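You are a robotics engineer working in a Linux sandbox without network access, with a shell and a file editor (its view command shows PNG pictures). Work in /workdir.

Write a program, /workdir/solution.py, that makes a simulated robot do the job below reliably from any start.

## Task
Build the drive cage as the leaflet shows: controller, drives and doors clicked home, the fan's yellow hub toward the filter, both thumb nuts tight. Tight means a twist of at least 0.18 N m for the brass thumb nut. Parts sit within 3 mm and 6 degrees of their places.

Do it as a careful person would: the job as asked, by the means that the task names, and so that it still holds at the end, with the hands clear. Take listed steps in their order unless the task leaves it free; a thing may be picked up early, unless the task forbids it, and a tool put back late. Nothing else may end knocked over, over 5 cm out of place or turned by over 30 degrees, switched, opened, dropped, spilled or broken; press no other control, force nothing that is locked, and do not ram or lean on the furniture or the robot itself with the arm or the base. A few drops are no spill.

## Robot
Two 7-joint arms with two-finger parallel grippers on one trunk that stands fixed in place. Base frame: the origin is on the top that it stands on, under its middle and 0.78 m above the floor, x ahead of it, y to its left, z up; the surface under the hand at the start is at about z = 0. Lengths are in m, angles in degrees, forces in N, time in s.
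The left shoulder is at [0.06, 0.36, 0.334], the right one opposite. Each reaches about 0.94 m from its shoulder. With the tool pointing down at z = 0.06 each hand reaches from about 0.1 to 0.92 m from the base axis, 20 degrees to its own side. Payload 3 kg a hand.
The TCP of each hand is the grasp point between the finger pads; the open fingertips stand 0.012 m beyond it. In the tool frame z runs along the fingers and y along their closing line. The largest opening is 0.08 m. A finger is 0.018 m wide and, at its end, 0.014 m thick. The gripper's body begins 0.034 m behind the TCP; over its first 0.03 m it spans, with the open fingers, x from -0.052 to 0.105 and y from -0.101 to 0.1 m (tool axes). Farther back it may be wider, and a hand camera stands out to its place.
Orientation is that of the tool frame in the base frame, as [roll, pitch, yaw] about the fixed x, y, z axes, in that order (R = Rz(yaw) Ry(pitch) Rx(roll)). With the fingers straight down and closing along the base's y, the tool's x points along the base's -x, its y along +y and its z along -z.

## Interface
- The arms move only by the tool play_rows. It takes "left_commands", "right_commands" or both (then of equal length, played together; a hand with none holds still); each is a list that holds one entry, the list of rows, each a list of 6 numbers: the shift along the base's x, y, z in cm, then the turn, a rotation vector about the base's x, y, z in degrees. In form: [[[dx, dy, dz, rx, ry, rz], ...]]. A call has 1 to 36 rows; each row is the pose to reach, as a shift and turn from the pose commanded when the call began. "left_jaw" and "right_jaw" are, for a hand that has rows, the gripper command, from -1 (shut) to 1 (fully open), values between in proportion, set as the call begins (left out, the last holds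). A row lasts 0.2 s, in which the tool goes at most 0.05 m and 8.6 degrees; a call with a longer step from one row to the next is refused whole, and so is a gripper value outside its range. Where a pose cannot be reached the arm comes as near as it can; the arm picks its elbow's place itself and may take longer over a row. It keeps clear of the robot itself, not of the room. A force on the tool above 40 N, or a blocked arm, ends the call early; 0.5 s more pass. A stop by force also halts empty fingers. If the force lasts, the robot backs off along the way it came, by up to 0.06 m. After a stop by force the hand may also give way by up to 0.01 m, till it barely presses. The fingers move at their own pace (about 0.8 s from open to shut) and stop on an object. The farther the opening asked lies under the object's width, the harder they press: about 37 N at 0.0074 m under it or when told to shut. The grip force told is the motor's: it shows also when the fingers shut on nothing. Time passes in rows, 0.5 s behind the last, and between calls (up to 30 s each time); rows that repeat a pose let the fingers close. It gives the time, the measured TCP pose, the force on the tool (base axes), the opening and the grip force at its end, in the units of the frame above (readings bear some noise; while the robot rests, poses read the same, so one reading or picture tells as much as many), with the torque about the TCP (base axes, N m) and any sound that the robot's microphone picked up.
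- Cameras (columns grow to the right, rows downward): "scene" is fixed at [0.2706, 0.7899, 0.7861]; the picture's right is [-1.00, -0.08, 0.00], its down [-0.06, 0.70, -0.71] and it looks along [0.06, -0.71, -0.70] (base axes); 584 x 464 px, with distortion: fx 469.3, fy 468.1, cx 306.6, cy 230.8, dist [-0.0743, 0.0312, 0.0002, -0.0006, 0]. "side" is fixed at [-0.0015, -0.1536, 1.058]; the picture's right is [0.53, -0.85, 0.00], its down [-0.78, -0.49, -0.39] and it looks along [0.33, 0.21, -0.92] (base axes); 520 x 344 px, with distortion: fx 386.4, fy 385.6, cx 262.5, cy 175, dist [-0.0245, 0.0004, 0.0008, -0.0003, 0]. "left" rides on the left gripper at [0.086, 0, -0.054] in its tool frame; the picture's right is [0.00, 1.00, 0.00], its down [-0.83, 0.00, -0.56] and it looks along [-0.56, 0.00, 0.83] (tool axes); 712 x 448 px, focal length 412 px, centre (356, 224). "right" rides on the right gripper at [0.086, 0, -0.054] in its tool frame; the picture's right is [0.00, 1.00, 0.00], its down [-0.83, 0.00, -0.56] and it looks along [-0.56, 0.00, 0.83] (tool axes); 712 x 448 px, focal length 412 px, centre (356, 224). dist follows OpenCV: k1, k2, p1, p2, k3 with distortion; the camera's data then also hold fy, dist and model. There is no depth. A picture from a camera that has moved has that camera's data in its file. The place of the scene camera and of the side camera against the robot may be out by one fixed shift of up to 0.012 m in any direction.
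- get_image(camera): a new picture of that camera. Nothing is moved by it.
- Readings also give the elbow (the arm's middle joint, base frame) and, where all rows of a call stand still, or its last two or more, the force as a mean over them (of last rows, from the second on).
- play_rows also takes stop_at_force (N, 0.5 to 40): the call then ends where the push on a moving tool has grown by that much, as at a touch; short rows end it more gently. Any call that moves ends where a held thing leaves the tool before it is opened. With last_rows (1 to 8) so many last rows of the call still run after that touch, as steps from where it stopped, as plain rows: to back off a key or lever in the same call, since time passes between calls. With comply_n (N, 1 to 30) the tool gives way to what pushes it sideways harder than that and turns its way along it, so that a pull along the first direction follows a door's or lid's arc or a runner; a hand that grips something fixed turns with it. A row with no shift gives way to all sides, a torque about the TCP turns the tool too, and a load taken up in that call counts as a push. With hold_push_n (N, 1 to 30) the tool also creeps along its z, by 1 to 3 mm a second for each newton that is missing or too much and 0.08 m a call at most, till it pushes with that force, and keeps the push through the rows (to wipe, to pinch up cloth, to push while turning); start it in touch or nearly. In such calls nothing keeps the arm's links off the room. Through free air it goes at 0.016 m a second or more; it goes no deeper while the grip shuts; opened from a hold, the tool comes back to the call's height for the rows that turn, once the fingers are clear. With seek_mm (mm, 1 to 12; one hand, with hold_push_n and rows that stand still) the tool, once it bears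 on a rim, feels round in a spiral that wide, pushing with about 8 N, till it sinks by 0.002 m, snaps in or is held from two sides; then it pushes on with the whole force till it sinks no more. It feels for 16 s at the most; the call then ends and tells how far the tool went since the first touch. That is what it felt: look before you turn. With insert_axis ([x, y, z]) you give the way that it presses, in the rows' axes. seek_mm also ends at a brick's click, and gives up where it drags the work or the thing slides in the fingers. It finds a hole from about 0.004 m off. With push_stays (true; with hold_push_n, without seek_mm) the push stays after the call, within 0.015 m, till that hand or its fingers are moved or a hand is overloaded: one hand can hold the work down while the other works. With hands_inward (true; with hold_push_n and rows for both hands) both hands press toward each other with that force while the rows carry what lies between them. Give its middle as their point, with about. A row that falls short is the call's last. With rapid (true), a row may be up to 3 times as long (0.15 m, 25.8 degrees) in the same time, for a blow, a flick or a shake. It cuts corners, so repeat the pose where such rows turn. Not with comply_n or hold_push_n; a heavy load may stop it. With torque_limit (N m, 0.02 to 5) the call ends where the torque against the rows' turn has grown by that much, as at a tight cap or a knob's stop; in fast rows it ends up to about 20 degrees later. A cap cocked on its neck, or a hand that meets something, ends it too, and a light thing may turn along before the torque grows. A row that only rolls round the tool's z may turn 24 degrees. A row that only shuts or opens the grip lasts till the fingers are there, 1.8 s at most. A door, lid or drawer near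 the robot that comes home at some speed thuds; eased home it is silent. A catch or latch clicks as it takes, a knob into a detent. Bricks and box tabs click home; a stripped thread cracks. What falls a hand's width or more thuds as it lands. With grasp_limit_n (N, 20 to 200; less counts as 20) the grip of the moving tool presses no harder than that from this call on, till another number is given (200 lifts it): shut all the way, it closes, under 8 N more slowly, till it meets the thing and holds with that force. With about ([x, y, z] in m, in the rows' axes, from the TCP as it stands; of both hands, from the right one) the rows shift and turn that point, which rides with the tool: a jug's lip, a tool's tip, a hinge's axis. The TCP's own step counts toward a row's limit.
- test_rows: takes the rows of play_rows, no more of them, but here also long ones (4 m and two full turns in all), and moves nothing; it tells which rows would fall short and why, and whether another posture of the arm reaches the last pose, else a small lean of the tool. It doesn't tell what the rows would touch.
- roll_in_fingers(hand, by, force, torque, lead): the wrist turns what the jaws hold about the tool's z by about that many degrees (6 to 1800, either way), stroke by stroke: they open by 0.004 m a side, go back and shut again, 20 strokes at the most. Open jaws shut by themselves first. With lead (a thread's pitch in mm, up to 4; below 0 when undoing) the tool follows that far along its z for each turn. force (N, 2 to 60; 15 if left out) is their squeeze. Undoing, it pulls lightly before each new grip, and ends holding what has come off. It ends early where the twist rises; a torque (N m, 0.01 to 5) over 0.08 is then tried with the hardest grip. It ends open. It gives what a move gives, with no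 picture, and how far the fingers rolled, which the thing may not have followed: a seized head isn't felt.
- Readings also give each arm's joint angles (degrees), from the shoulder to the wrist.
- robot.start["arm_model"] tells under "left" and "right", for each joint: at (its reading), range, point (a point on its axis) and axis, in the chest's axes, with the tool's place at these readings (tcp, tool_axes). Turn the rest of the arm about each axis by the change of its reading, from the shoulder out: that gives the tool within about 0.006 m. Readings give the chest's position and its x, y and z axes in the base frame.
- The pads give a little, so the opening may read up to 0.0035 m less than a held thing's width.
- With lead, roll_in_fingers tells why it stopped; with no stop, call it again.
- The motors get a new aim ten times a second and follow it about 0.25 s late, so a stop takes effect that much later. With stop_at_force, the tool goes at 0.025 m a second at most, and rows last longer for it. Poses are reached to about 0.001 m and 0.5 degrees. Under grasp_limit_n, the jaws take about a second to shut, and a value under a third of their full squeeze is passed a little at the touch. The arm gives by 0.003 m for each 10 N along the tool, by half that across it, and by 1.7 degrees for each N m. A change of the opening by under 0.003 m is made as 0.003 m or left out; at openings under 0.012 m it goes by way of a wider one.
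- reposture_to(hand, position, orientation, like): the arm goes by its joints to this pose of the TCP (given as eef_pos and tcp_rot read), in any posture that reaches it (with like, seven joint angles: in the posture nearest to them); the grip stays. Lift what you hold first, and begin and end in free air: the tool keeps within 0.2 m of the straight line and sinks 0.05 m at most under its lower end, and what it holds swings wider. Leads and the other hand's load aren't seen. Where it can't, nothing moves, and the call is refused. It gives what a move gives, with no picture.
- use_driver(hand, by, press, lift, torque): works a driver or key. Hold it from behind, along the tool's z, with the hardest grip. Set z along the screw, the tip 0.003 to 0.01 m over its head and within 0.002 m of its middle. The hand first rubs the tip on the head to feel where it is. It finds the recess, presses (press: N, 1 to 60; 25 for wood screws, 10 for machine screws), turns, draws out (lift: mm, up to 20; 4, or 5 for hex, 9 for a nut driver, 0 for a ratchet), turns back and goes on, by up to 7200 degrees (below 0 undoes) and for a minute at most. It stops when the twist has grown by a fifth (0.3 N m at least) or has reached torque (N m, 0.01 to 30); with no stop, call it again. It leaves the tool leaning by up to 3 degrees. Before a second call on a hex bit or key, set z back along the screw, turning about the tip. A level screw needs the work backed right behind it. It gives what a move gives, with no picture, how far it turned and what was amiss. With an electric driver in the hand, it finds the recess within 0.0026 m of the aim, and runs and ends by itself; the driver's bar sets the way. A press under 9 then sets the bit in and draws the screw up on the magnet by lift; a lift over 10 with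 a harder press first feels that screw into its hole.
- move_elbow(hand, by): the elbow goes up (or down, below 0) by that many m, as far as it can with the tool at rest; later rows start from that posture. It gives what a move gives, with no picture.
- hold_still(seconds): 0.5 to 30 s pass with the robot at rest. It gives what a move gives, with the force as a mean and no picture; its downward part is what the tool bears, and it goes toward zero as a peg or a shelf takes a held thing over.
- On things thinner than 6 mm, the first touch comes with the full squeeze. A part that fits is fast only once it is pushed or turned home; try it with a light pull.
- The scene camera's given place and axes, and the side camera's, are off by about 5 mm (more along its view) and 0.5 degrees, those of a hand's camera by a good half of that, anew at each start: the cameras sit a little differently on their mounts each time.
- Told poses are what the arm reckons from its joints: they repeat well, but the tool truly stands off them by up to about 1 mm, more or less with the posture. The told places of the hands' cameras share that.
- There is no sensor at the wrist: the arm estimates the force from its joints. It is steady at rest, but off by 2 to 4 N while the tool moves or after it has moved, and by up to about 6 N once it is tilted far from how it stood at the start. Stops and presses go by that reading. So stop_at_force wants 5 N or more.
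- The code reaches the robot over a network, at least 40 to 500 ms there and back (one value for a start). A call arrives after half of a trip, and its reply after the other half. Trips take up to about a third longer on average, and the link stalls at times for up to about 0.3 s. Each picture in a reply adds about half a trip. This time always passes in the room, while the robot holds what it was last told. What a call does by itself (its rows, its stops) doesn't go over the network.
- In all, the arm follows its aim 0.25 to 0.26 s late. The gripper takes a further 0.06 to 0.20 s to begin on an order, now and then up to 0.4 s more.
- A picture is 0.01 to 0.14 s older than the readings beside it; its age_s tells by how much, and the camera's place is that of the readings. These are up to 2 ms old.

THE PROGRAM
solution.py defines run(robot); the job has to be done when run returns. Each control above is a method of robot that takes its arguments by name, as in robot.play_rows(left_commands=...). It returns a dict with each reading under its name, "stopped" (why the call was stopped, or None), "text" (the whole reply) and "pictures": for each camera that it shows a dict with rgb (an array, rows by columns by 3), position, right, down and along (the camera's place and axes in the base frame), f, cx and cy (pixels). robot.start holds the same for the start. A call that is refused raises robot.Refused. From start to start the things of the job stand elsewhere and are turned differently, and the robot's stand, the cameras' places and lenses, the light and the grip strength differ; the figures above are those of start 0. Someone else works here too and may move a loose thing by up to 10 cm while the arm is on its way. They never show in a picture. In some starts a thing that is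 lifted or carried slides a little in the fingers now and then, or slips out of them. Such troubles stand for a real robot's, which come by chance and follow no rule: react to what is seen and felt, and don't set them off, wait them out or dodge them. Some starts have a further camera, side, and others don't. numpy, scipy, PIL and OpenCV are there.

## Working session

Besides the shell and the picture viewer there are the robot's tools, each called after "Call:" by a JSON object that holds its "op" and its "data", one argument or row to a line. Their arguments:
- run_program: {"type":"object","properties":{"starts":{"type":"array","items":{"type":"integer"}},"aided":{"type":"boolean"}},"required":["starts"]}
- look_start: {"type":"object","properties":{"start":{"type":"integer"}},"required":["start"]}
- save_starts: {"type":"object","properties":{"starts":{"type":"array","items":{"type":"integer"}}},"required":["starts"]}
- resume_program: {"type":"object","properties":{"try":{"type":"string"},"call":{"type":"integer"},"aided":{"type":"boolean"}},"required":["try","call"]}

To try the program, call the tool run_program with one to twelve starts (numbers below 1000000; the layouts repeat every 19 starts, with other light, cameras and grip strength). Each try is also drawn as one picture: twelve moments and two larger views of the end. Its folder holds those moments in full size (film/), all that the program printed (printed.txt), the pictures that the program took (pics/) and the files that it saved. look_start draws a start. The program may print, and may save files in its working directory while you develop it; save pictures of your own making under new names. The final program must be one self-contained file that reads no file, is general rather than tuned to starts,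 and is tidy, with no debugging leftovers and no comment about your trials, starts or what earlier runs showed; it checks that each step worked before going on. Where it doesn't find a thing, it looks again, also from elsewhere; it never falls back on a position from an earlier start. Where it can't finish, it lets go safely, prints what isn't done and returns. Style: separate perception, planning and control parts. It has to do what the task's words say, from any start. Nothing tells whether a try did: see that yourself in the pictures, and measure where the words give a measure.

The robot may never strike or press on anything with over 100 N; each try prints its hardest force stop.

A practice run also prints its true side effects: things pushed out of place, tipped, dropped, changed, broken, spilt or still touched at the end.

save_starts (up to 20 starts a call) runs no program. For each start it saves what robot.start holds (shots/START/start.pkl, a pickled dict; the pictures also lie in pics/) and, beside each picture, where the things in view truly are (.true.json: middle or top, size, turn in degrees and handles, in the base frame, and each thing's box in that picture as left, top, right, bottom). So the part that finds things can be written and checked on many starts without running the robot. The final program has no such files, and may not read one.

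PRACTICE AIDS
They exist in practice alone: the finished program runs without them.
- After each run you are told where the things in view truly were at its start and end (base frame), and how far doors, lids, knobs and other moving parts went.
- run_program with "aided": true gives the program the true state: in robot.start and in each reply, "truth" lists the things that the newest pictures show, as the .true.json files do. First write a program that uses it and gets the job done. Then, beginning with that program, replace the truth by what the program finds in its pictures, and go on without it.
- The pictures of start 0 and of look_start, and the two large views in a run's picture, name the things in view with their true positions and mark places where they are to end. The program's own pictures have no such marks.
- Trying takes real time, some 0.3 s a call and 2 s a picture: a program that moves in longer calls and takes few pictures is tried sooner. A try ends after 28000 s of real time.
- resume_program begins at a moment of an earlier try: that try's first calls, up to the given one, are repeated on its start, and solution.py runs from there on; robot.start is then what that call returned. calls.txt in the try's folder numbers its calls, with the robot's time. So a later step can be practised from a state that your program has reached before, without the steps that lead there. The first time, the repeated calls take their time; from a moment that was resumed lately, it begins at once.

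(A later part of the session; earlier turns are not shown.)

```bash
cd /workdir && cat src/f_kinematics.py src/g_clearance.py src/h_grasps.py
```

```text
# ======================================================================================
# Planning
# ======================================================================================

DOWN = frame((0, 0, 0), np.diag([-1.0, 1.0, -1.0]))  # the tool pointing down, its camera toward the robot


class Linkage:
    """The kinematics of one arm. Joint angles are in degrees, and all methods take many postures at once."""

    def __init__(self, model, chest):
        self.zero, self.range = np.array(model["at"], float), np.array(model["range"], float)
        self.points = carry(chest, model["point"])
        self.axes = unit(model["axis"]) @ chest[:3, :3].T
        self.tool = chest @ frame(model["tcp"], Rotation.from_matrix(np.array(model["tool_axes"]).T).as_matrix())
        self.cross = np.cross(np.eye(3)[None], self.axes[:, None])
        self.shoulder = self.points[0]

    def links(self, q):
        """How each link has moved from where it is in the model: rotations and shifts."""
        angles = np.radians(np.atleast_2d(q) - self.zero)[..., None, None]
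        turns = np.eye(3) + np.sin(angles) * self.cross + (1 - np.cos(angles)) * (self.cross @ self.cross)
        shifts = self.points - np.einsum("njab,jb->nja", turns, self.points)
        for j in range(1, 7):
            shifts[:, j] = shifts[:, j - 1] + np.einsum("nab,nb->na", turns[:, j - 1], shifts[:, j])
            turns[:, j] = turns[:, j - 1] @ turns[:, j]
        return turns, shifts

    def state(self, q):
        """Tool poses, and the points and directions of the joints' axes."""
        turns, shifts = self.links(q)
        tools = np.tile(np.eye(4), (len(turns), 1, 1))
        tools[:, :3, :3] = turns[:, 6] @ self.tool[:3, :3]
        tools[:, :3, 3] = turns[:, 6] @ self.tool[:3, 3] + shifts[:, 6]
        return tools, np.einsum("njab,jb->nja", turns, self.points) + shifts, np.einsum("njab,jb->nja", turns, self.axes)

    def follow(self, q, poses):
        """The postures that the arm takes along tool poses, by least change; None where it falls short."""
        path = [np.asarray(q, float)]
        for goal in poses:
            q = path[-1]
            for _ in range(8):
                (tool,), (points,), (axes,) = self.state(q)
                error = np.r_[goal[:3, 3] - tool[:3, 3], cv2.Rodrigues(goal[:3, :3] @ tool[:3, :3].T)[0].ravel()]
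                if np.linalg.norm(error) < 5e-4:
                    break
                jacobian = np.c_[np.cross(axes, tool[:3, 3] - points), axes].T
                q = q + np.degrees(jacobian.T @ np.linalg.solve(jacobian @ jacobian.T + 1e-5 * np.eye(6), error))
            if np.linalg.norm(error) > 2e-3 or self.leeway(q) < 1.5 or np.abs(q - path[-1]).max() > 35:
                return None
            path.append(q)

    def postures(self, goal):
        """All postures for a tool pose, found for a row of angles of the last joint; the easiest first."""
        shoulder, elbow, wrist = self.points[0], self.points[3], self.points[4]
        last = np.radians(np.arange(self.range[6, 0] + 6, self.range[6, 1] - 5, 4.0) - self.zero[6])
        moved = goal @ inverse(self.tool)
        undo = self.spin(6, -last)
        sixth = moved[:3, :3] @ undo
        centre = carry(moved, self.points[6] + undo @ (wrist - self.points[6]))
        upper, fore = (v - self.axes[3] * (v @ self.axes[3]) for v in (shoulder - elbow, wrist - elbow))
        cosine = (upper @ upper + fore @ fore - np.sum((centre - shoulder) ** 2, 1)) / (
            2 * np.linalg.norm(upper) * np.linalg.norm(fore))
        folded = self.angle_about(3, fore, upper)
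        bend = folded - np.sign(folded) * np.arccos(np.clip(cosine, -1, 1))
        seen_from_wrist = np.einsum("nba,nb->na", sixth, shoulder - centre)
        seen_from_forearm = elbow - wrist + self.spin(3, -bend) @ (shoulder - elbow)
        found = []
        for wrist_side, shoulder_side in itertools.product((-1, 1), repeat=2):
            q5, q6, wrist_fits = self.two_turns(4, 5, seen_from_wrist, seen_from_forearm, wrist_side)
            third = sixth @ self.spin(5, -q6) @ self.spin(4, -q5) @ self.spin(3, -bend)
            q1, q2, _ = self.two_turns(0, 1, np.tile(self.axes[2], (len(last), 1)), third @ self.axes[2], shoulder_side)
            rest = self.spin(1, -q2) @ self.spin(0, -q1) @ third
            q3 = self.angle_about(2, self.axes[3], rest @ self.axes[3])
            q = self.zero + np.degrees(np.c_[q1, q2, q3, bend, q5, q6, last])
            q = (q - self.range.mean(1) + 180) % 360 - 180 + self.range.mean(1)
            found.append(q[wrist_fits & (np.abs(cosine) < 1) & (self.leeway(q) > 4)])
        found = np.vstack(found)
        return found[np.argsort(self.strain(found))] if len(found) else found

    def spin(self, joint, angles):
        angles, cross = angles[:, None, None], self.cross[joint]
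        return np.eye(3) + np.sin(angles) * cross + (1 - np.cos(angles)) * (cross @ cross)

    def angle_about(self, joint, a, b):
        axis = self.axes[joint]
        return np.arctan2(np.cross(a, b) @ axis, np.sum(a * b, -1) - (a @ axis) * (b @ axis))

    def two_turns(self, outer, inner, a, b, side):
        """The angles of two joints at right angles that turn the vectors a into b."""
        u, v = self.axes[outer], self.axes[inner]
        rest = np.sum(a * a, 1) - (b @ u) ** 2 - (a @ v) ** 2
        between = np.outer(b @ u, u) + np.outer(a @ v, v) + side * np.outer(np.sqrt(np.abs(rest)), np.cross(u, v))
        return self.angle_about(outer, between, b), self.angle_about(inner, a, between), rest > 0

    def strain(self, q):
        """How awkward postures are: a swung-out elbow, a twisted wrist, joints near their limits."""
        axes = self.state(q)[2]
        near = np.maximum(0, 1 - np.minimum(q - self.range[:, 0], self.range[:, 1] - q) / [30, 30, 30, 12, 30, 25, 30])
        return 1.5 * np.abs(axes[:, 3, 2]) + np.abs(q[:, 2]) / 200 + np.abs(q[:, 4]) / 300 + 2 * np.sum(near ** 2, 1)

    def leeway(self, q):
        """Degrees from the nearest joint limit."""
        return np.minimum(q - self.range[:, 0], self.range[:, 1] - q).min(-1)


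PALM = Boxes.spanning((pm(22), pm(103), (-62, -34)), (pm(31), pm(103), (-100, -62)), (pm(30), pm(92), (-152, -100)),
                      ((-52, -20), pm(19), (-88, -46)), ((71, 113), pm(15), (-88, -45)), ((20, 75), pm(11), (-95, -56)),
                      (pm(45), pm(45), (-160, -98)), margin=3)


def finger_boxes(opening):
    face = opening / MM / 2
    return Boxes.spanning(*[(pm(width), (s * (face + inner), s * (face + outer)), span) for s in (-1, 1)
                            for width, inner, outer, span in ((9.2, 0, 14, (-6.5, 12.2)), (10, 2, 17, (-11, -6.5)),
                                                              (10.5, 2, 21.5, (-17, -11)), (10.5, 2, 26, (-36, -17)))])


def hand_boxes(opening):
    return PALM + finger_boxes(opening)


PALM_SHAPE = Shape([Solid(corners / MM, "finger", plain=True) for corners in PALM.grown(-2).corners()])


class ArmBody:
    """The links of an arm as boxes, each with its margin."""

    def __init__(self, linkage):
        self.linkage = linkage
        points, axes = linkage.points, linkage.axes
        upward = axes[2] * np.sign(axes[2] @ (points[3] - points[0]))
        forward = axes[4] * np.sign(axes[4] @ (points[4] - points[3]))

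        along = linkage.tool[:3, 2]
        knuckle = points[6] + along * ((points[4] - points[6]) @ along)

        def link(index, origin, y, z, *spans):
            pose = frame(origin, np.c_[np.cross(y, z), y, z])
            return index, Boxes.spanning(*spans, margin=8).at(pose)

        self.links = [
            link(0, points[0], axes[1], np.array([0, 0, 1.0]), (pm(56), pm(125), (-130, 56))),
            link(2, points[0], axes[3], upward, (pm(56), pm(56), (135, 330))),
            link(2, points[3], axes[3], upward, (pm(56), pm(112), pm(56))),
            link(4, points[4], axes[5], forward, (pm(54), pm(54), (-410, -170)), (pm(46), (-10, 130), (-200, 48))),
            link(5, points[4], axes[5], along, (pm(46), pm(52), pm(48))),
            link(5, knuckle, axes[5], along, (pm(45), pm(45), (-84, 52)))]
        x, y = points[0, :2] / MM
        self.base = Boxes.spanning(((x - 160, x + 75), (y - 97, y + 97), (0, 65)),
                                   ((x - 130, x + 62), (y - 62, y + 62), (0, 150)),
                                   ((x - 62, x + 62), (y - 62, y + 62), (150, 390)), margin=3)

    def boxes(self, q, which=slice(None)):
        turns, shifts = self.linkage.links(q)
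        poses = np.tile(np.eye(4), turns.shape[:2] + (1, 1))
        poses[..., :3, :3], poses[..., :3, 3] = turns, shifts
        return sum((boxes.at(poses[:, index]) for index, boxes in self.links[which]), NO_BOXES)


# --- Grasps.

class Grasp:
    """How the tool holds a part: its pose in the part's frame, the width between the pads, and the opening
    that the fingers come with. Of the grasps in one family only the best that fits is tried."""

    def __init__(self, hold, width, opening, cost=0.0, family=None):
        self.hold, self.width, self.opening, self.cost, self.family = hold, width, opening, cost, family


PAD = np.array(list(itertools.product(np.linspace(-8, 8, 7), [0], np.linspace(-6, 8.5, 9)))) * MM


def pinches(kind, across, faces, patch, points, leans, spares=(12, 8), cost=0.0):
    """Grasps that close along the part's "x" or "y" on two faces. `patch` is their extent in the other two
    axes, where the TCP lies at one of `points`; all in mm. The tool leans about the closing line."""
    other = 1 if across == "x" else 0
    width, grasps = np.ptp(faces) * MM, []
    for (u, v), lean, flip in itertools.product(points, leans, (0, 180)):
        position = np.insert([u, v], 1 - other, np.mean(faces)) * MM
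        hold = shift(*position) @ turn(across, lean) @ turn("z", 90 * other) @ DOWN @ turn("z", flip)
        pad = carry(hold, PAD)[:, [other, 2]] / MM
        touching = np.all((pad >= np.min(patch, 1)) & (pad <= np.max(patch, 1)), 1).mean()
        if touching >= 0.14:
            grasps += [Grasp(hold, width, min(0.08, width + spare * MM),
                             cost + (1 - touching) + abs(u - points[0][0]) / 100 + 0.15 * rank,
                             (across, faces, lean, flip, round(u / 20))) for rank, spare in enumerate(spares)]
    return [g for g, room in zip(grasps, hand_room(grasps, np.eye(4), HULLS[kind])) if room > 0.8 * MM]


def hand_room(grasps, pose, room):
    """For each grasp of a part at `pose`, the gap between the open hand and the room."""
    gaps, openings = np.zeros(len(grasps)), np.array([g.opening for g in grasps])
    for opening in np.unique(openings):
        same = np.flatnonzero(openings == opening)
        tools = pose @ np.array([grasps[i].hold for i in same])
        gaps[same] = hand_boxes(opening).at(tools).clearances(room, far=0.004).reshape(len(same), -1).min(1)
    return gaps


def grid(us, vs):
    return list(itertools.product(us, vs))


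@functools.cache
def grasps_of(kind):
    """Plates are taken by their faces, or by their edges where they lie flat; doors by the ends of their grip."""
    upright, steep = (0, 12, -12, 24, -24), (0, 66, -66, 75, -75)
    if kind == "controller":
        return (pinches(kind, "x", (-4, 4), (pm(19.5), (3, 52.5)), grid((0, 7, -7), (46, 49, 52)), upright, (10, 8))
                + pinches(kind, "y", pm(35), ((-8, 4), pm(55)), grid(range(-10, 9), (46,)), steep, (10,), 0.6))
    if kind == "drive":
        return (pinches(kind, "x", pm(3.5), (pm(35), pm(50)), grid((0, 12, -12, 24, -24), (43, 47)), upright)
                + pinches(kind, "y", pm(35), (pm(3.5), pm(50)), grid(range(-12, 13), (43,)), steep, (10,), 0.6))
    if kind == "fan":
        return (pinches(kind, "x", pm(7.5), (pm(35), pm(35)), grid((0, 12, -12), (30,)), upright)
                + pinches(kind, "y", pm(35), (pm(7.5), pm(35)), grid(range(-10, 11, 2), (29,)), steep, (10,), 0.6))
    if kind == "filter":
        return (pinches(kind, "x", pm(2.5), ((-29, -5), (40, 64.5)), grid((-17,), (58, 61)), upright)
                + pinches(kind, "y", pm(34), (pm(3.5), (-64, 46)), grid(range(-12, 13), (38,)), steep, (12,), 0.6))
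    if kind == "door":
        return pinches(kind, "y", (-34.3, -2.3), (pm(4), (-0.9, 14.4)), grid([0, *range(-12, 13)], range(7, 19)),
                       (0, 15, -15, 70, -70, 80, -80, 100, -100, 115, -115), (10, 6))
    if kind == "bar":
        return pinches(kind, "y", pm(9), (pm(110), pm(4)), grid((0, 38, -38, 44, -44), (4, 9.5)), (0,), (10, 7))
    return [Grasp(turn("z", yaw) @ g.hold, g.width, g.opening, g.cost, yaw) for yaw in range(0, 360, 30)
            for g in pinches(kind, "y", pm(12.8), (pm(9), (-2.5, 6.5)), [(0, 7.5), (0, 10)], (0,))[::2]]
```

```bash
cd /workdir && cat src/i_planner.py src/j_motion.py
```

```text
# --- Ways for the arms.

CRUISE = 0.19  # nothing but the leaflet is higher than this
HOVER, RELEASE = 0.008, 0.007  # a part is lined up this far over its mouth; the fingers let go by so much
ROUTE_MARGIN, LINK_MARGIN, HAND_MARGIN = 0.015, 0.006, 0.0008


def trace(start, *goals, step=0.012, turn_step=6.0):
    """Poses in even steps along straight lines through the goals."""
    poses = []
    for goal in goals:
        distance, angle = gap_between(start, goal)
        count = int(max(1, np.ceil(distance / step), np.ceil(angle / turn_step)))
        poses += blend(start, goal, np.arange(1, count + 1) / count)
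        start = goal
    return poses


def raised(pose, gear, height=CRUISE):
    """The pose straight above, at which all of the gear is at least at that height."""
    return shift(z=max(0.0, height - gear.at(pose).corners()[..., 2].min())) @ pose


def lean_of(tool):
    return np.degrees(np.arccos(np.clip(-tool[2, 2], -1, 1)))


class Way:
    """A stretch of tool poses. The arm comes to the first one through free air with `gear` (its hand and load),
    and goes on in straight lines; `checks` are pairs of boxes (hand, room) that must stay apart there."""

    def __init__(self, arm, poses, gear, checks=()):
        self.arm, self.poses, self.gear, self.checks = arm, poses, gear, checks
        self.postures, self.cost = None, np.inf


class Planner:
    def __init__(self, scene, arms):
        self.scene, self.arms = scene, arms

    def room(self, without=()):
        return sum((arm.body.base for arm in self.arms), self.scene.boxes(without))

    def partner(self, arm):
        return next(other for other in self.arms if other is not arm)

    @staticmethod
    def sweep(arm, postures, gear):
        return arm.body.boxes(postures, slice(1, None)) + gear.at(arm.linkage.state(postures)[0])

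    def follows(self, way, posture, room):
        """The postures along a way from a first one, if the arm can follow it and its links stay clear."""
        postures = way.arm.linkage.follow(posture, trace(way.poses[0], *way.poses, step=0.04, turn_step=10))
        if postures is None or way.arm.linkage.leeway(postures).min() < 4:
            return None
        return postures if way.arm.body.boxes(postures, slice(1, None)).clearance(room) > LINK_MARGIN else None

    def solve(self, way, room):
        """Chooses the postures for a way. Returns it, or None where there are none."""
        arm = way.arm
        if (way.gear.at(way.poses[0]).clearance(room) < ROUTE_MARGIN + 0.003
                or any(hand.clearance(around) < HAND_MARGIN for hand, around in way.checks)):
            return None
        starts = arm.linkage.postures(way.poses[0])
        if not len(starts):
            return None
        efforts = arm.linkage.strain(starts) + np.abs(starts - arm.q).max(1) / 300
        tried = []
        for index in np.argsort(efforts):
            if len(tried) == 10 or efforts[index] > way.cost:
                break
            if all(np.abs(starts[index] - q).max() > 12 for q in tried):
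                tried.append(starts[index])
                if self.sweep(arm, starts[index], way.gear).clearance(room) > ROUTE_MARGIN + 0.003:
                    postures = self.follows(way, starts[index], room)
                    if postures is not None:
                        cost = arm.linkage.strain(postures).max() + np.abs(starts[index] - arm.q).max() / 300
                        if cost < way.cost:
                            way.postures, way.cost = postures, cost
        return way if way.postures is not None else None

    def shortcut(self, way, room):
        """The postures of a short straight move to the start of a way, where that does as well as a route."""
        arm = way.arm
        distance, angle = gap_between(arm.aim, way.poses[0])
        if distance > 0.2 or angle > 45:
            return None
        postures = self.follows(Way(arm, [arm.aim, way.poses[0]], way.gear), arm.q, room)
        onward = None if postures is None else self.follows(way, postures[-1], room)
        if (onward is None or arm.linkage.strain(onward).max() > way.cost + 0.3
                or arm.gear().at(trace(arm.aim, way.poses[0])).clearance(room) < min(
                    ROUTE_MARGIN, arm.gear().at(arm.aim).clearance(room) - MM)):
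            return None
        return np.vstack([postures, onward])

    # Routes through free air: straight lines in the joints.

    def swing(self, arm, a, b):
        return a + np.linspace(0, 1, 2 + int(np.abs(b - a).max() / 4))[:, None] * (b - a)

    def passable(self, arm, a, b, gear, room, margin):
        postures = self.swing(arm, a, b)
        points = arm.linkage.state(postures)[0][:, :3, 3]
        line = unit(points[-1] - points[0])
        along = np.clip((points - points[0]) @ line, 0, np.linalg.norm(points[-1] - points[0]))
        return (np.linalg.norm(points - points[0] - np.outer(along, line), axis=1).max() < 0.17
                and points[:, 2].min() > points[[0, -1], 2].min() - 0.035
                and self.sweep(arm, postures, gear).clearance(room) > margin)

    def route(self, arm, goal, gear, room, banned=()):
        """The postures by which the arm gets to a goal posture, or None."""
        margin = min(ROUTE_MARGIN, self.sweep(arm, np.array([arm.q, goal]), gear).clearance(room) - 0.002)
        if margin < 0:
            return None
        stops = [arm.q, goal]
        if not banned and self.passable(arm, arm.q, goal, gear, room, margin):
            return [goal]
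        for share, height in itertools.product((0, 0.33, 0.5, 0.67, 1), (0.33, 0.45)):
            between = arm.q + share * (goal - arm.q)
            tool = arm.linkage.state(between)[0][0]
            ends = arm.linkage.state(np.array([arm.q, goal]))[0][:, :3, 3]
            for position in (tool[:3, 3], ends[0] + share * (ends[1] - ends[0]), arm.home[:3, 3]):
                options = arm.linkage.postures(frame([*position[:2], max(height, position[2])], tool[:3, :3]))
                if len(options):
                    stop = options[np.linalg.norm(options - between, axis=1).argmin()]
                    if all(np.abs(stop - q).max() > 10 for q in stops):
                        stops.append(stop)
        queue, reached = [(0.0, [0])], set()
        while queue:
            cost, path = heapq.heappop(queue)
            if path[-1] in reached:
                continue
            if len(path) > 1:
                a, b = stops[path[-2]], stops[path[-1]]
                if (len(path) == 2 and any(np.abs(b - q).max() < 1 for q in banned)
                        or not self.passable(arm, a, b, gear, room, margin)):
                    continue
            if path[-1] == 1:
                return [stops[i] for i in path[1:]]
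            reached.add(path[-1])
            for index in set(range(len(stops))) - reached:
                heapq.heappush(queue, (cost + 30 + np.abs(stops[index] - stops[path[-1]]).max(), path + [index]))
        return None

    # Ways to look, to stand aside, to pick and to place.

    def viewing(self, arm, target, views, avoid=NO_BOXES, without=()):
        """A way to the first of the views (distance, heading, pitch from straight down) that can be taken."""
        room = self.room()
        blinds = self.scene.solid_room(without) + avoid.grown(-12)
        for distance, yaw, pitch in views:
            optic = np.degrees(np.arccos(arm.mount[2, 2]))
            tool = turn("z", yaw) @ turn("y", optic - pitch) @ DOWN
            camera = tool @ arm.mount
            tool[:3, 3] = target - distance * camera[:3, 2] - camera[:3, 3]
            ray = Boxes.spanning((pm(1), pm(1), (20, distance / MM - 60))).at(tool @ arm.mount)
            if ray.clearance(blinds) > 0:
                way = self.solve(Way(arm, [tool], arm.gear()), room + avoid)
                if way and way.cost < 2.5:
                    return way
        return None

    def parking(self, arm, avoid):
        """A way to a pose that leaves the room `avoid` free."""
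        room = self.room([arm.load]) + avoid
        for x, y, z, yaw in ((0.4, 0.42, 0.42, 0), (0.3, 0.42, 0.55, 0), (0.45, 0.44, 0.62, 0), (0.35, 0.55, 0.5, 30),
                             (0.2, 0.4, 0.7, 0), (0.5, 0.3, 0.75, 0)):
            way = self.solve(Way(arm, [shift(x, arm.side * y, z) @ turn("z", arm.side * yaw) @ DOWN], arm.gear()), room)
            if way:
                return way
        return None

    def picking(self, arm, thing, grasp):
        """The way to a grasp from where the hand's camera sees it, and up again."""
        tool, hand = thing.pose @ grasp.hold, hand_boxes(grasp.opening)
        room, others = self.room(), self.room([thing])
        top = raised(tool, HULLS[thing.kind].at(inverse(grasp.hold)) + hand)
        for back in (max(0.11, 0.2 - tool[2, 3]), 0.11):
            entry = tool @ shift(z=-back)
            checks = [(hand.at(trace(entry, tool)), room), (hand.at(trace(tool, top)), others)]
            way = self.solve(Way(arm, [entry, tool, top], hand, checks), room)
            if way:
                return way
        return None

    def placing(self, arm, kind, grasp, place):
        """The way that brings a held part over its place and as far down as the hand can go."""
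        room, hand = self.room([arm.load]), hand_boxes(min(0.08, grasp.width + RELEASE))
        gear, best = hand + HULLS[kind].at(inverse(grasp.hold)), None
        for symmetry in place.symmetries:
            seated = self.scene.cage.pose @ place.pose @ symmetry @ grasp.hold
            rises = np.arange(place.drop, -1e-6, -MM)
            free = hand.at([shift(z=z) @ seated for z in rises]).clearances(room).reshape(len(rises), -1).min(1)
            count = np.cumprod(free > 1.5 * HAND_MARGIN).sum()
            if count:
                lowest, hover = shift(z=rises[count - 1]) @ seated, shift(z=place.entry + HOVER) @ seated
                entry = raised(hover, gear)
                way = self.solve(Way(arm, [entry, hover, lowest], gear, [(hand.at(trace(entry, hover)), room)]), room)
                if way and (best is None or way.cost < best.cost):
                    way.symmetry, best = symmetry, way
        return best

    def grasp_options(self, thing, arms, allowed=None):
        """Pairs of an arm and a grasp that leaves the hand clear of everything, the likeliest first."""
        grasps = [g for g in grasps_of(thing.kind) if lean_of(thing.pose @ g.hold) < 48 and (not allowed or allowed(g))]
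        best = {}
        for grasp, gap in zip(grasps, hand_room(grasps, thing.pose, self.room([thing]))):
            cost = grasp.cost + lean_of(thing.pose @ grasp.hold) / 100 + max(0.0, 0.002 - gap) * 100
            if gap > 1.3 * HAND_MARGIN and cost < best.get(grasp.family, (np.inf,))[0]:
                best[grasp.family] = cost, grasp
        options = [(cost + max(0.0, -thing.pose[1, 3] * arm.side) * 3, arm, grasp)
                   for cost, grasp in best.values() for arm in arms]
        return sorted(options, key=lambda option: option[0])

    def fetching(self, thing, place, arms, last=None):
        """The best arm, grasp and way to pick a part so that it can go straight into its place."""
        best = (np.inf, None)
        for cost, arm, grasp in self.grasp_options(thing, arms):
            cost += 0.0 if arm is last else 0.3
            if cost + 0.5 < best[0]:
                placing = self.placing(arm, thing.kind, grasp, place)
                way = placing and self.picking(arm, thing, grasp)
                if way and cost + way.cost + placing.cost < best[0]:
                    best = cost + way.cost + placing.cost, (grasp, way)
        return best[1]

    def free_spots(self, thing):
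        """Points on the table with room around them, those near the thing first."""
        (near, far), (right, left) = self.scene.extent
        points = np.array(grid(np.arange(max(near, 0.15), far - 0.08, 0.03), np.arange(right + 0.08, left - 0.08, 0.03)))
        probes = Boxes.spanning((pm(1), pm(1), (2, 100))).at([shift(x, y) for x, y in points])
        things = sum((t.boxes() for t in self.scene.things if t is not thing), MAST)
        gaps = probes.clearances(sum((arm.body.base for arm in self.arms), things), far=0.12)
        costs = np.linalg.norm(points - thing.pose[:2, 3], axis=1) - 3 * gaps
        spots = []
        for index in np.argsort(costs):
            if gaps[index] > thing.shape.radius + 0.015 and all(np.linalg.norm(points[index] - s) > 0.07 for s in spots):
                spots.append(points[index])
        return spots

    def setting_down(self, arm, thing, grasp, stances, place=None):
        """A pose on the table in one of the stances, and the way to set the part down there. With a place,
        the part can be fetched from there into that place."""
        room, hand = self.room([thing]), hand_boxes(min(0.08, grasp.width + RELEASE))
        gear, now = hand + HULLS[thing.kind].at(inverse(grasp.hold)), thing.pose @ grasp.hold
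        stances = [s for s in stances if hand.at(s.pose @ grasp.hold).corners()[..., 2].min() > -MM]
        for spot, stance in itertools.product(self.free_spots(thing)[:12], stances):
            poses = [stance.placed(*spot, 0, yaw) for yaw in range(0, 360, 30)]
            best = None
            for pose in sorted(poses, key=lambda p: gap_between(p @ grasp.hold, now)[1]):
                tool = shift(z=max(0.8 * MM, 1.5 * MM - hand.at(pose @ grasp.hold).corners()[..., 2].min())) @ pose @ grasp.hold
                entry, away = raised(tool, gear, 0.1), tool @ shift(z=-0.11)
                checks = [(hand.at(trace(entry, tool, away)), room)]
                way = self.solve(Way(arm, [entry, tool, away], gear, checks), room)
                if way and way.cost < 1.5 and (best is None or way.cost < best[1].cost - 0.3):
                    if place is None or self.could_fetch(thing, pose, place, arm):
                        best = pose, way
            if best:
                return best
        return None

    def could_fetch(self, thing, pose, place, arm):
        now, thing.pose = thing.pose, pose
        try:
            return self.fetching(thing, place, [arm]) is not None
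        finally:
            thing.pose = now


# ======================================================================================
# Control
# ======================================================================================

class Trouble(Exception):
    """A step didn't go as planned."""


def nearest_rotation(matrix):
    left, _, right = np.linalg.svd(np.asarray(matrix, float))
    return left @ right


def camera_axes(data):
    return nearest_rotation(np.c_[data["right"], data["down"], data["along"]])


class Arm:
    """The state of one arm. `aim` is the commanded pose and `tool` the measured one."""

    def __init__(self, hand, start):
        self.hand, self.load, self.grasp = hand, None, None
        chest = frame(start["chest position"], nearest_rotation(np.transpose(start["chest axes"])))
        self.linkage = Linkage(start["arm_model"][hand], chest)
        self.body = ArmBody(self.linkage)
        self.side = np.sign(self.linkage.shoulder[1])
        self.home = shift(0.4, 0.42 * self.side, 0.42) @ DOWN
        self.read(start)
        self.aim = self.tool
        self.mount = inverse(self.tool) @ frame(start["pictures"][hand]["position"], camera_axes(start["pictures"][hand]))

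    def read(self, reply):
        def value(name):
            return np.array(reply[f"{self.hand}_{name}"], float)

        self.q, self.gap, self.force = value("joint angles"), float(value("finger_gap")), value("force")
        self.tool = frame(value("eef_pos"), Rotation.from_euler("xyz", value("tcp_rot"), degrees=True).as_matrix())
        if self.load:
            self.load.pose = self.tool @ inverse(self.grasp.hold)

    def gear(self):
        """The hand and what it holds, in the tool frame."""
        held = HULLS[self.load.kind].at(inverse(self.grasp.hold)) if self.load else NO_BOXES
        return hand_boxes(self.gap) + held

    def boxes(self):
        return self.body.boxes(self.q) + self.gear().at(self.tool)

    def grips(self, width):
        return width - 0.0038 < self.gap < width + 0.002


class Motion:
    """Moves the arms and takes their pictures."""

    def __init__(self, robot, arms, planner):
        self.robot, self.arms, self.planner = robot, arms, planner
        self.clicks = 0

    def call(self, control, **arguments):
        reply = getattr(self.robot, control)(**arguments)
        for arm in self.arms:
            arm.read(reply)
        self.clicks += any(sound in str(reply.get("heard")) for sound in ("snap", "click"))
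        log_reply(control, reply)  #D
        return reply

    def snap(self, arm):
        data = self.robot.get_image(camera=arm.hand)["pictures"][arm.hand]
        other = self.planner.partner(arm)
        tool = frame(arm.tool[:3, 3], camera_axes(data) @ arm.mount[:3, :3].T)
        fingers = fingers_shape(arm.gap)
        around = MAST + arm.body.base + other.body.base + arm.body.boxes(arm.q, slice(3)) + other.boxes()
        picture = Picture(data, arm.hand, tool, arm.gap,
                          [(fingers, tool), (fingers_shape(other.gap), other.tool), (PALM_SHAPE, other.tool)],
                          [carry(tool, solid.corners) for solid in fingers.solids] + list(around.corners()))
        log_picture(data, picture, self)  #D
        return picture

    def move(self, arm, *goals, step=0.04, guard=None, opening=None):
        """Moves in straight lines through the goals. With `guard` it stops where the force has grown by so many
        newtons, and returns whether it got there."""
        poses = trace(arm.aim, *goals, step=step, turn_step=min(8.0, 400 * step))
        while poses:
            start, batch, poses = arm.aim, poses[:35], poses[35:]
            rows = [np.r_[(p[:3, 3] - start[:3, 3]) * 100, np.degrees(rotation_vector(p[:3, :3] @ start[:3, :3].T))].tolist()
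                    for p in batch + batch[-1:]]
            arguments = {f"{arm.hand}_commands": [rows]}
            if guard:
                arguments["stop_at_force"] = guard
            if opening is not None:
                arguments[f"{arm.hand}_jaw"] = float(np.clip(opening / 0.04 - 1, -1, 1))
            stopped = self.call("play_rows", **arguments)["stopped"]
            arm.aim = batch[-1]
            if stopped:
                self.stopped_on(arm, trace(start, *batch, step=0.2 * MM), stopped)
                if guard and "force" in stopped and "as was asked" in stopped:
                    return False
                raise Trouble(f"the {arm.hand} arm was stopped: {stopped}")
        distance, angle = gap_between(arm.aim, arm.tool)
        if not guard and (distance > 0.004 or angle > 2.5):
            arm.aim = arm.tool
            raise Trouble(f"the {arm.hand} arm fell short")
        return True

    @staticmethod
    def stopped_on(arm, line, why):
        """After a stop the commanded pose is the measured one, or the nearest to it on the line."""
        nearest = min(line, key=lambda pose: np.linalg.norm(pose[:3, 3] - arm.tool[:3, 3]))
        arm.aim = nearest if "row's line" in why else arm.tool

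    def settle(self, arm, goal):
        """Brings the measured pose to the goal more exactly than the arm follows by itself."""
        self.move(arm, goal @ inverse(arm.tool) @ arm.aim, step=0.012)
        for _ in range(3):
            distance, angle = gap_between(goal, arm.tool)
            log(" settle", inverse(goal) @ arm.tool)  #D
            if distance < 0.25 * MM and angle < 0.2:
                break
            self.move(arm, goal @ inverse(arm.tool) @ arm.aim)

    def set_fingers(self, arm, opening):
        if abs(opening - arm.gap) > MM:
            self.move(arm, arm.aim, opening=opening)

    def swing(self, arm, posture, pose):
        """Goes by the joints to a pose. Returns False if the robot refuses."""
        try:
            reply = self.call("reposture_to", hand=arm.hand, position=pose[:3, 3].tolist(), like=posture.tolist(),
                              orientation=Rotation.from_matrix(pose[:3, :3]).as_euler("xyz", degrees=True).tolist())
        except self.robot.Refused:
            log("refused", arm.hand, arm.q, posture)  #D
            return False
        log(" swing", arm.hand, np.abs(arm.q - posture).max())  #D
        distance, angle = gap_between(pose, arm.tool)
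        arm.aim = pose
        if reply["stopped"] or distance > 0.004 or angle > 2.5:
            arm.aim = arm.tool
            raise Trouble(f"the {arm.hand} arm didn't get there: {reply['stopped']}")
        return True

    def reach(self, way, may_disturb=True):
        """Brings an arm to the start of a way. The other arm stands aside where it is too near."""
        arm, planner = way.arm, self.planner
        partner, room, banned = planner.partner(arm), planner.room([arm.load]), []
        needed = planner.sweep(arm, way.postures, way.gear)
        for _ in range(6):
            around = room if may_disturb else room + partner.boxes().grown(15)
            near = planner.shortcut(way, around)
            route = [] if near is not None else planner.route(arm, way.postures[0], arm.gear(), around, banned)
            if route is None:
                break
            postures = near if near is not None else np.vstack(
                [planner.swing(arm, a, b) for a, b in zip([arm.q] + route, route)])
            if may_disturb and not self.stand_aside(partner, needed + planner.sweep(arm, postures, arm.gear()), banned):
                may_disturb = False
                if not self.stand_aside(partner, needed):
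                    break
            elif near is not None:
                self.move(arm, way.poses[0])
                return
            elif self.swing(arm, route[0], way.poses[0] if len(route) == 1 else arm.linkage.state(route[0])[0][0]):
                if len(route) == 1:
                    return
                banned = []
            else:
                banned.append(route[0])
        raise Trouble(f"there is no free way for the {arm.hand} arm")

    def stand_aside(self, arm, needed, wide=False):
        """Moves an arm out of the room that the other one needs. Returns False if it can't."""
        margin = 90 if wide else 25
        if needed.clearance(arm.boxes().grown(margin)) > 0:
            return True
        way = self.planner.parking(arm, (needed + self.planner.partner(arm).boxes()).grown(margin))
        if way:
            self.reach(way, may_disturb=False)
        return way is not None

    def rise(self, arm):
        """Takes a hand up into free air by the first of some straight ways that is clear."""
        room = self.planner.room([arm.load])
        for back in (0.0, 0.04, 0.1):
            away = arm.aim @ shift(z=-back)
            poses = [away, raised(away, arm.gear())]
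            hands = hand_boxes(arm.gap).at(trace(arm.aim, *poses))
            if hands.clearance(room) > min(0.0, hand_boxes(arm.gap).at(arm.aim).clearance(room)) - MM:
                break
        else:
            poses = [raised(arm.aim, arm.gear())]
        self.move(arm, blend(arm.aim, poses[0], [1])[0], *poses[1:], step=0.02)
```

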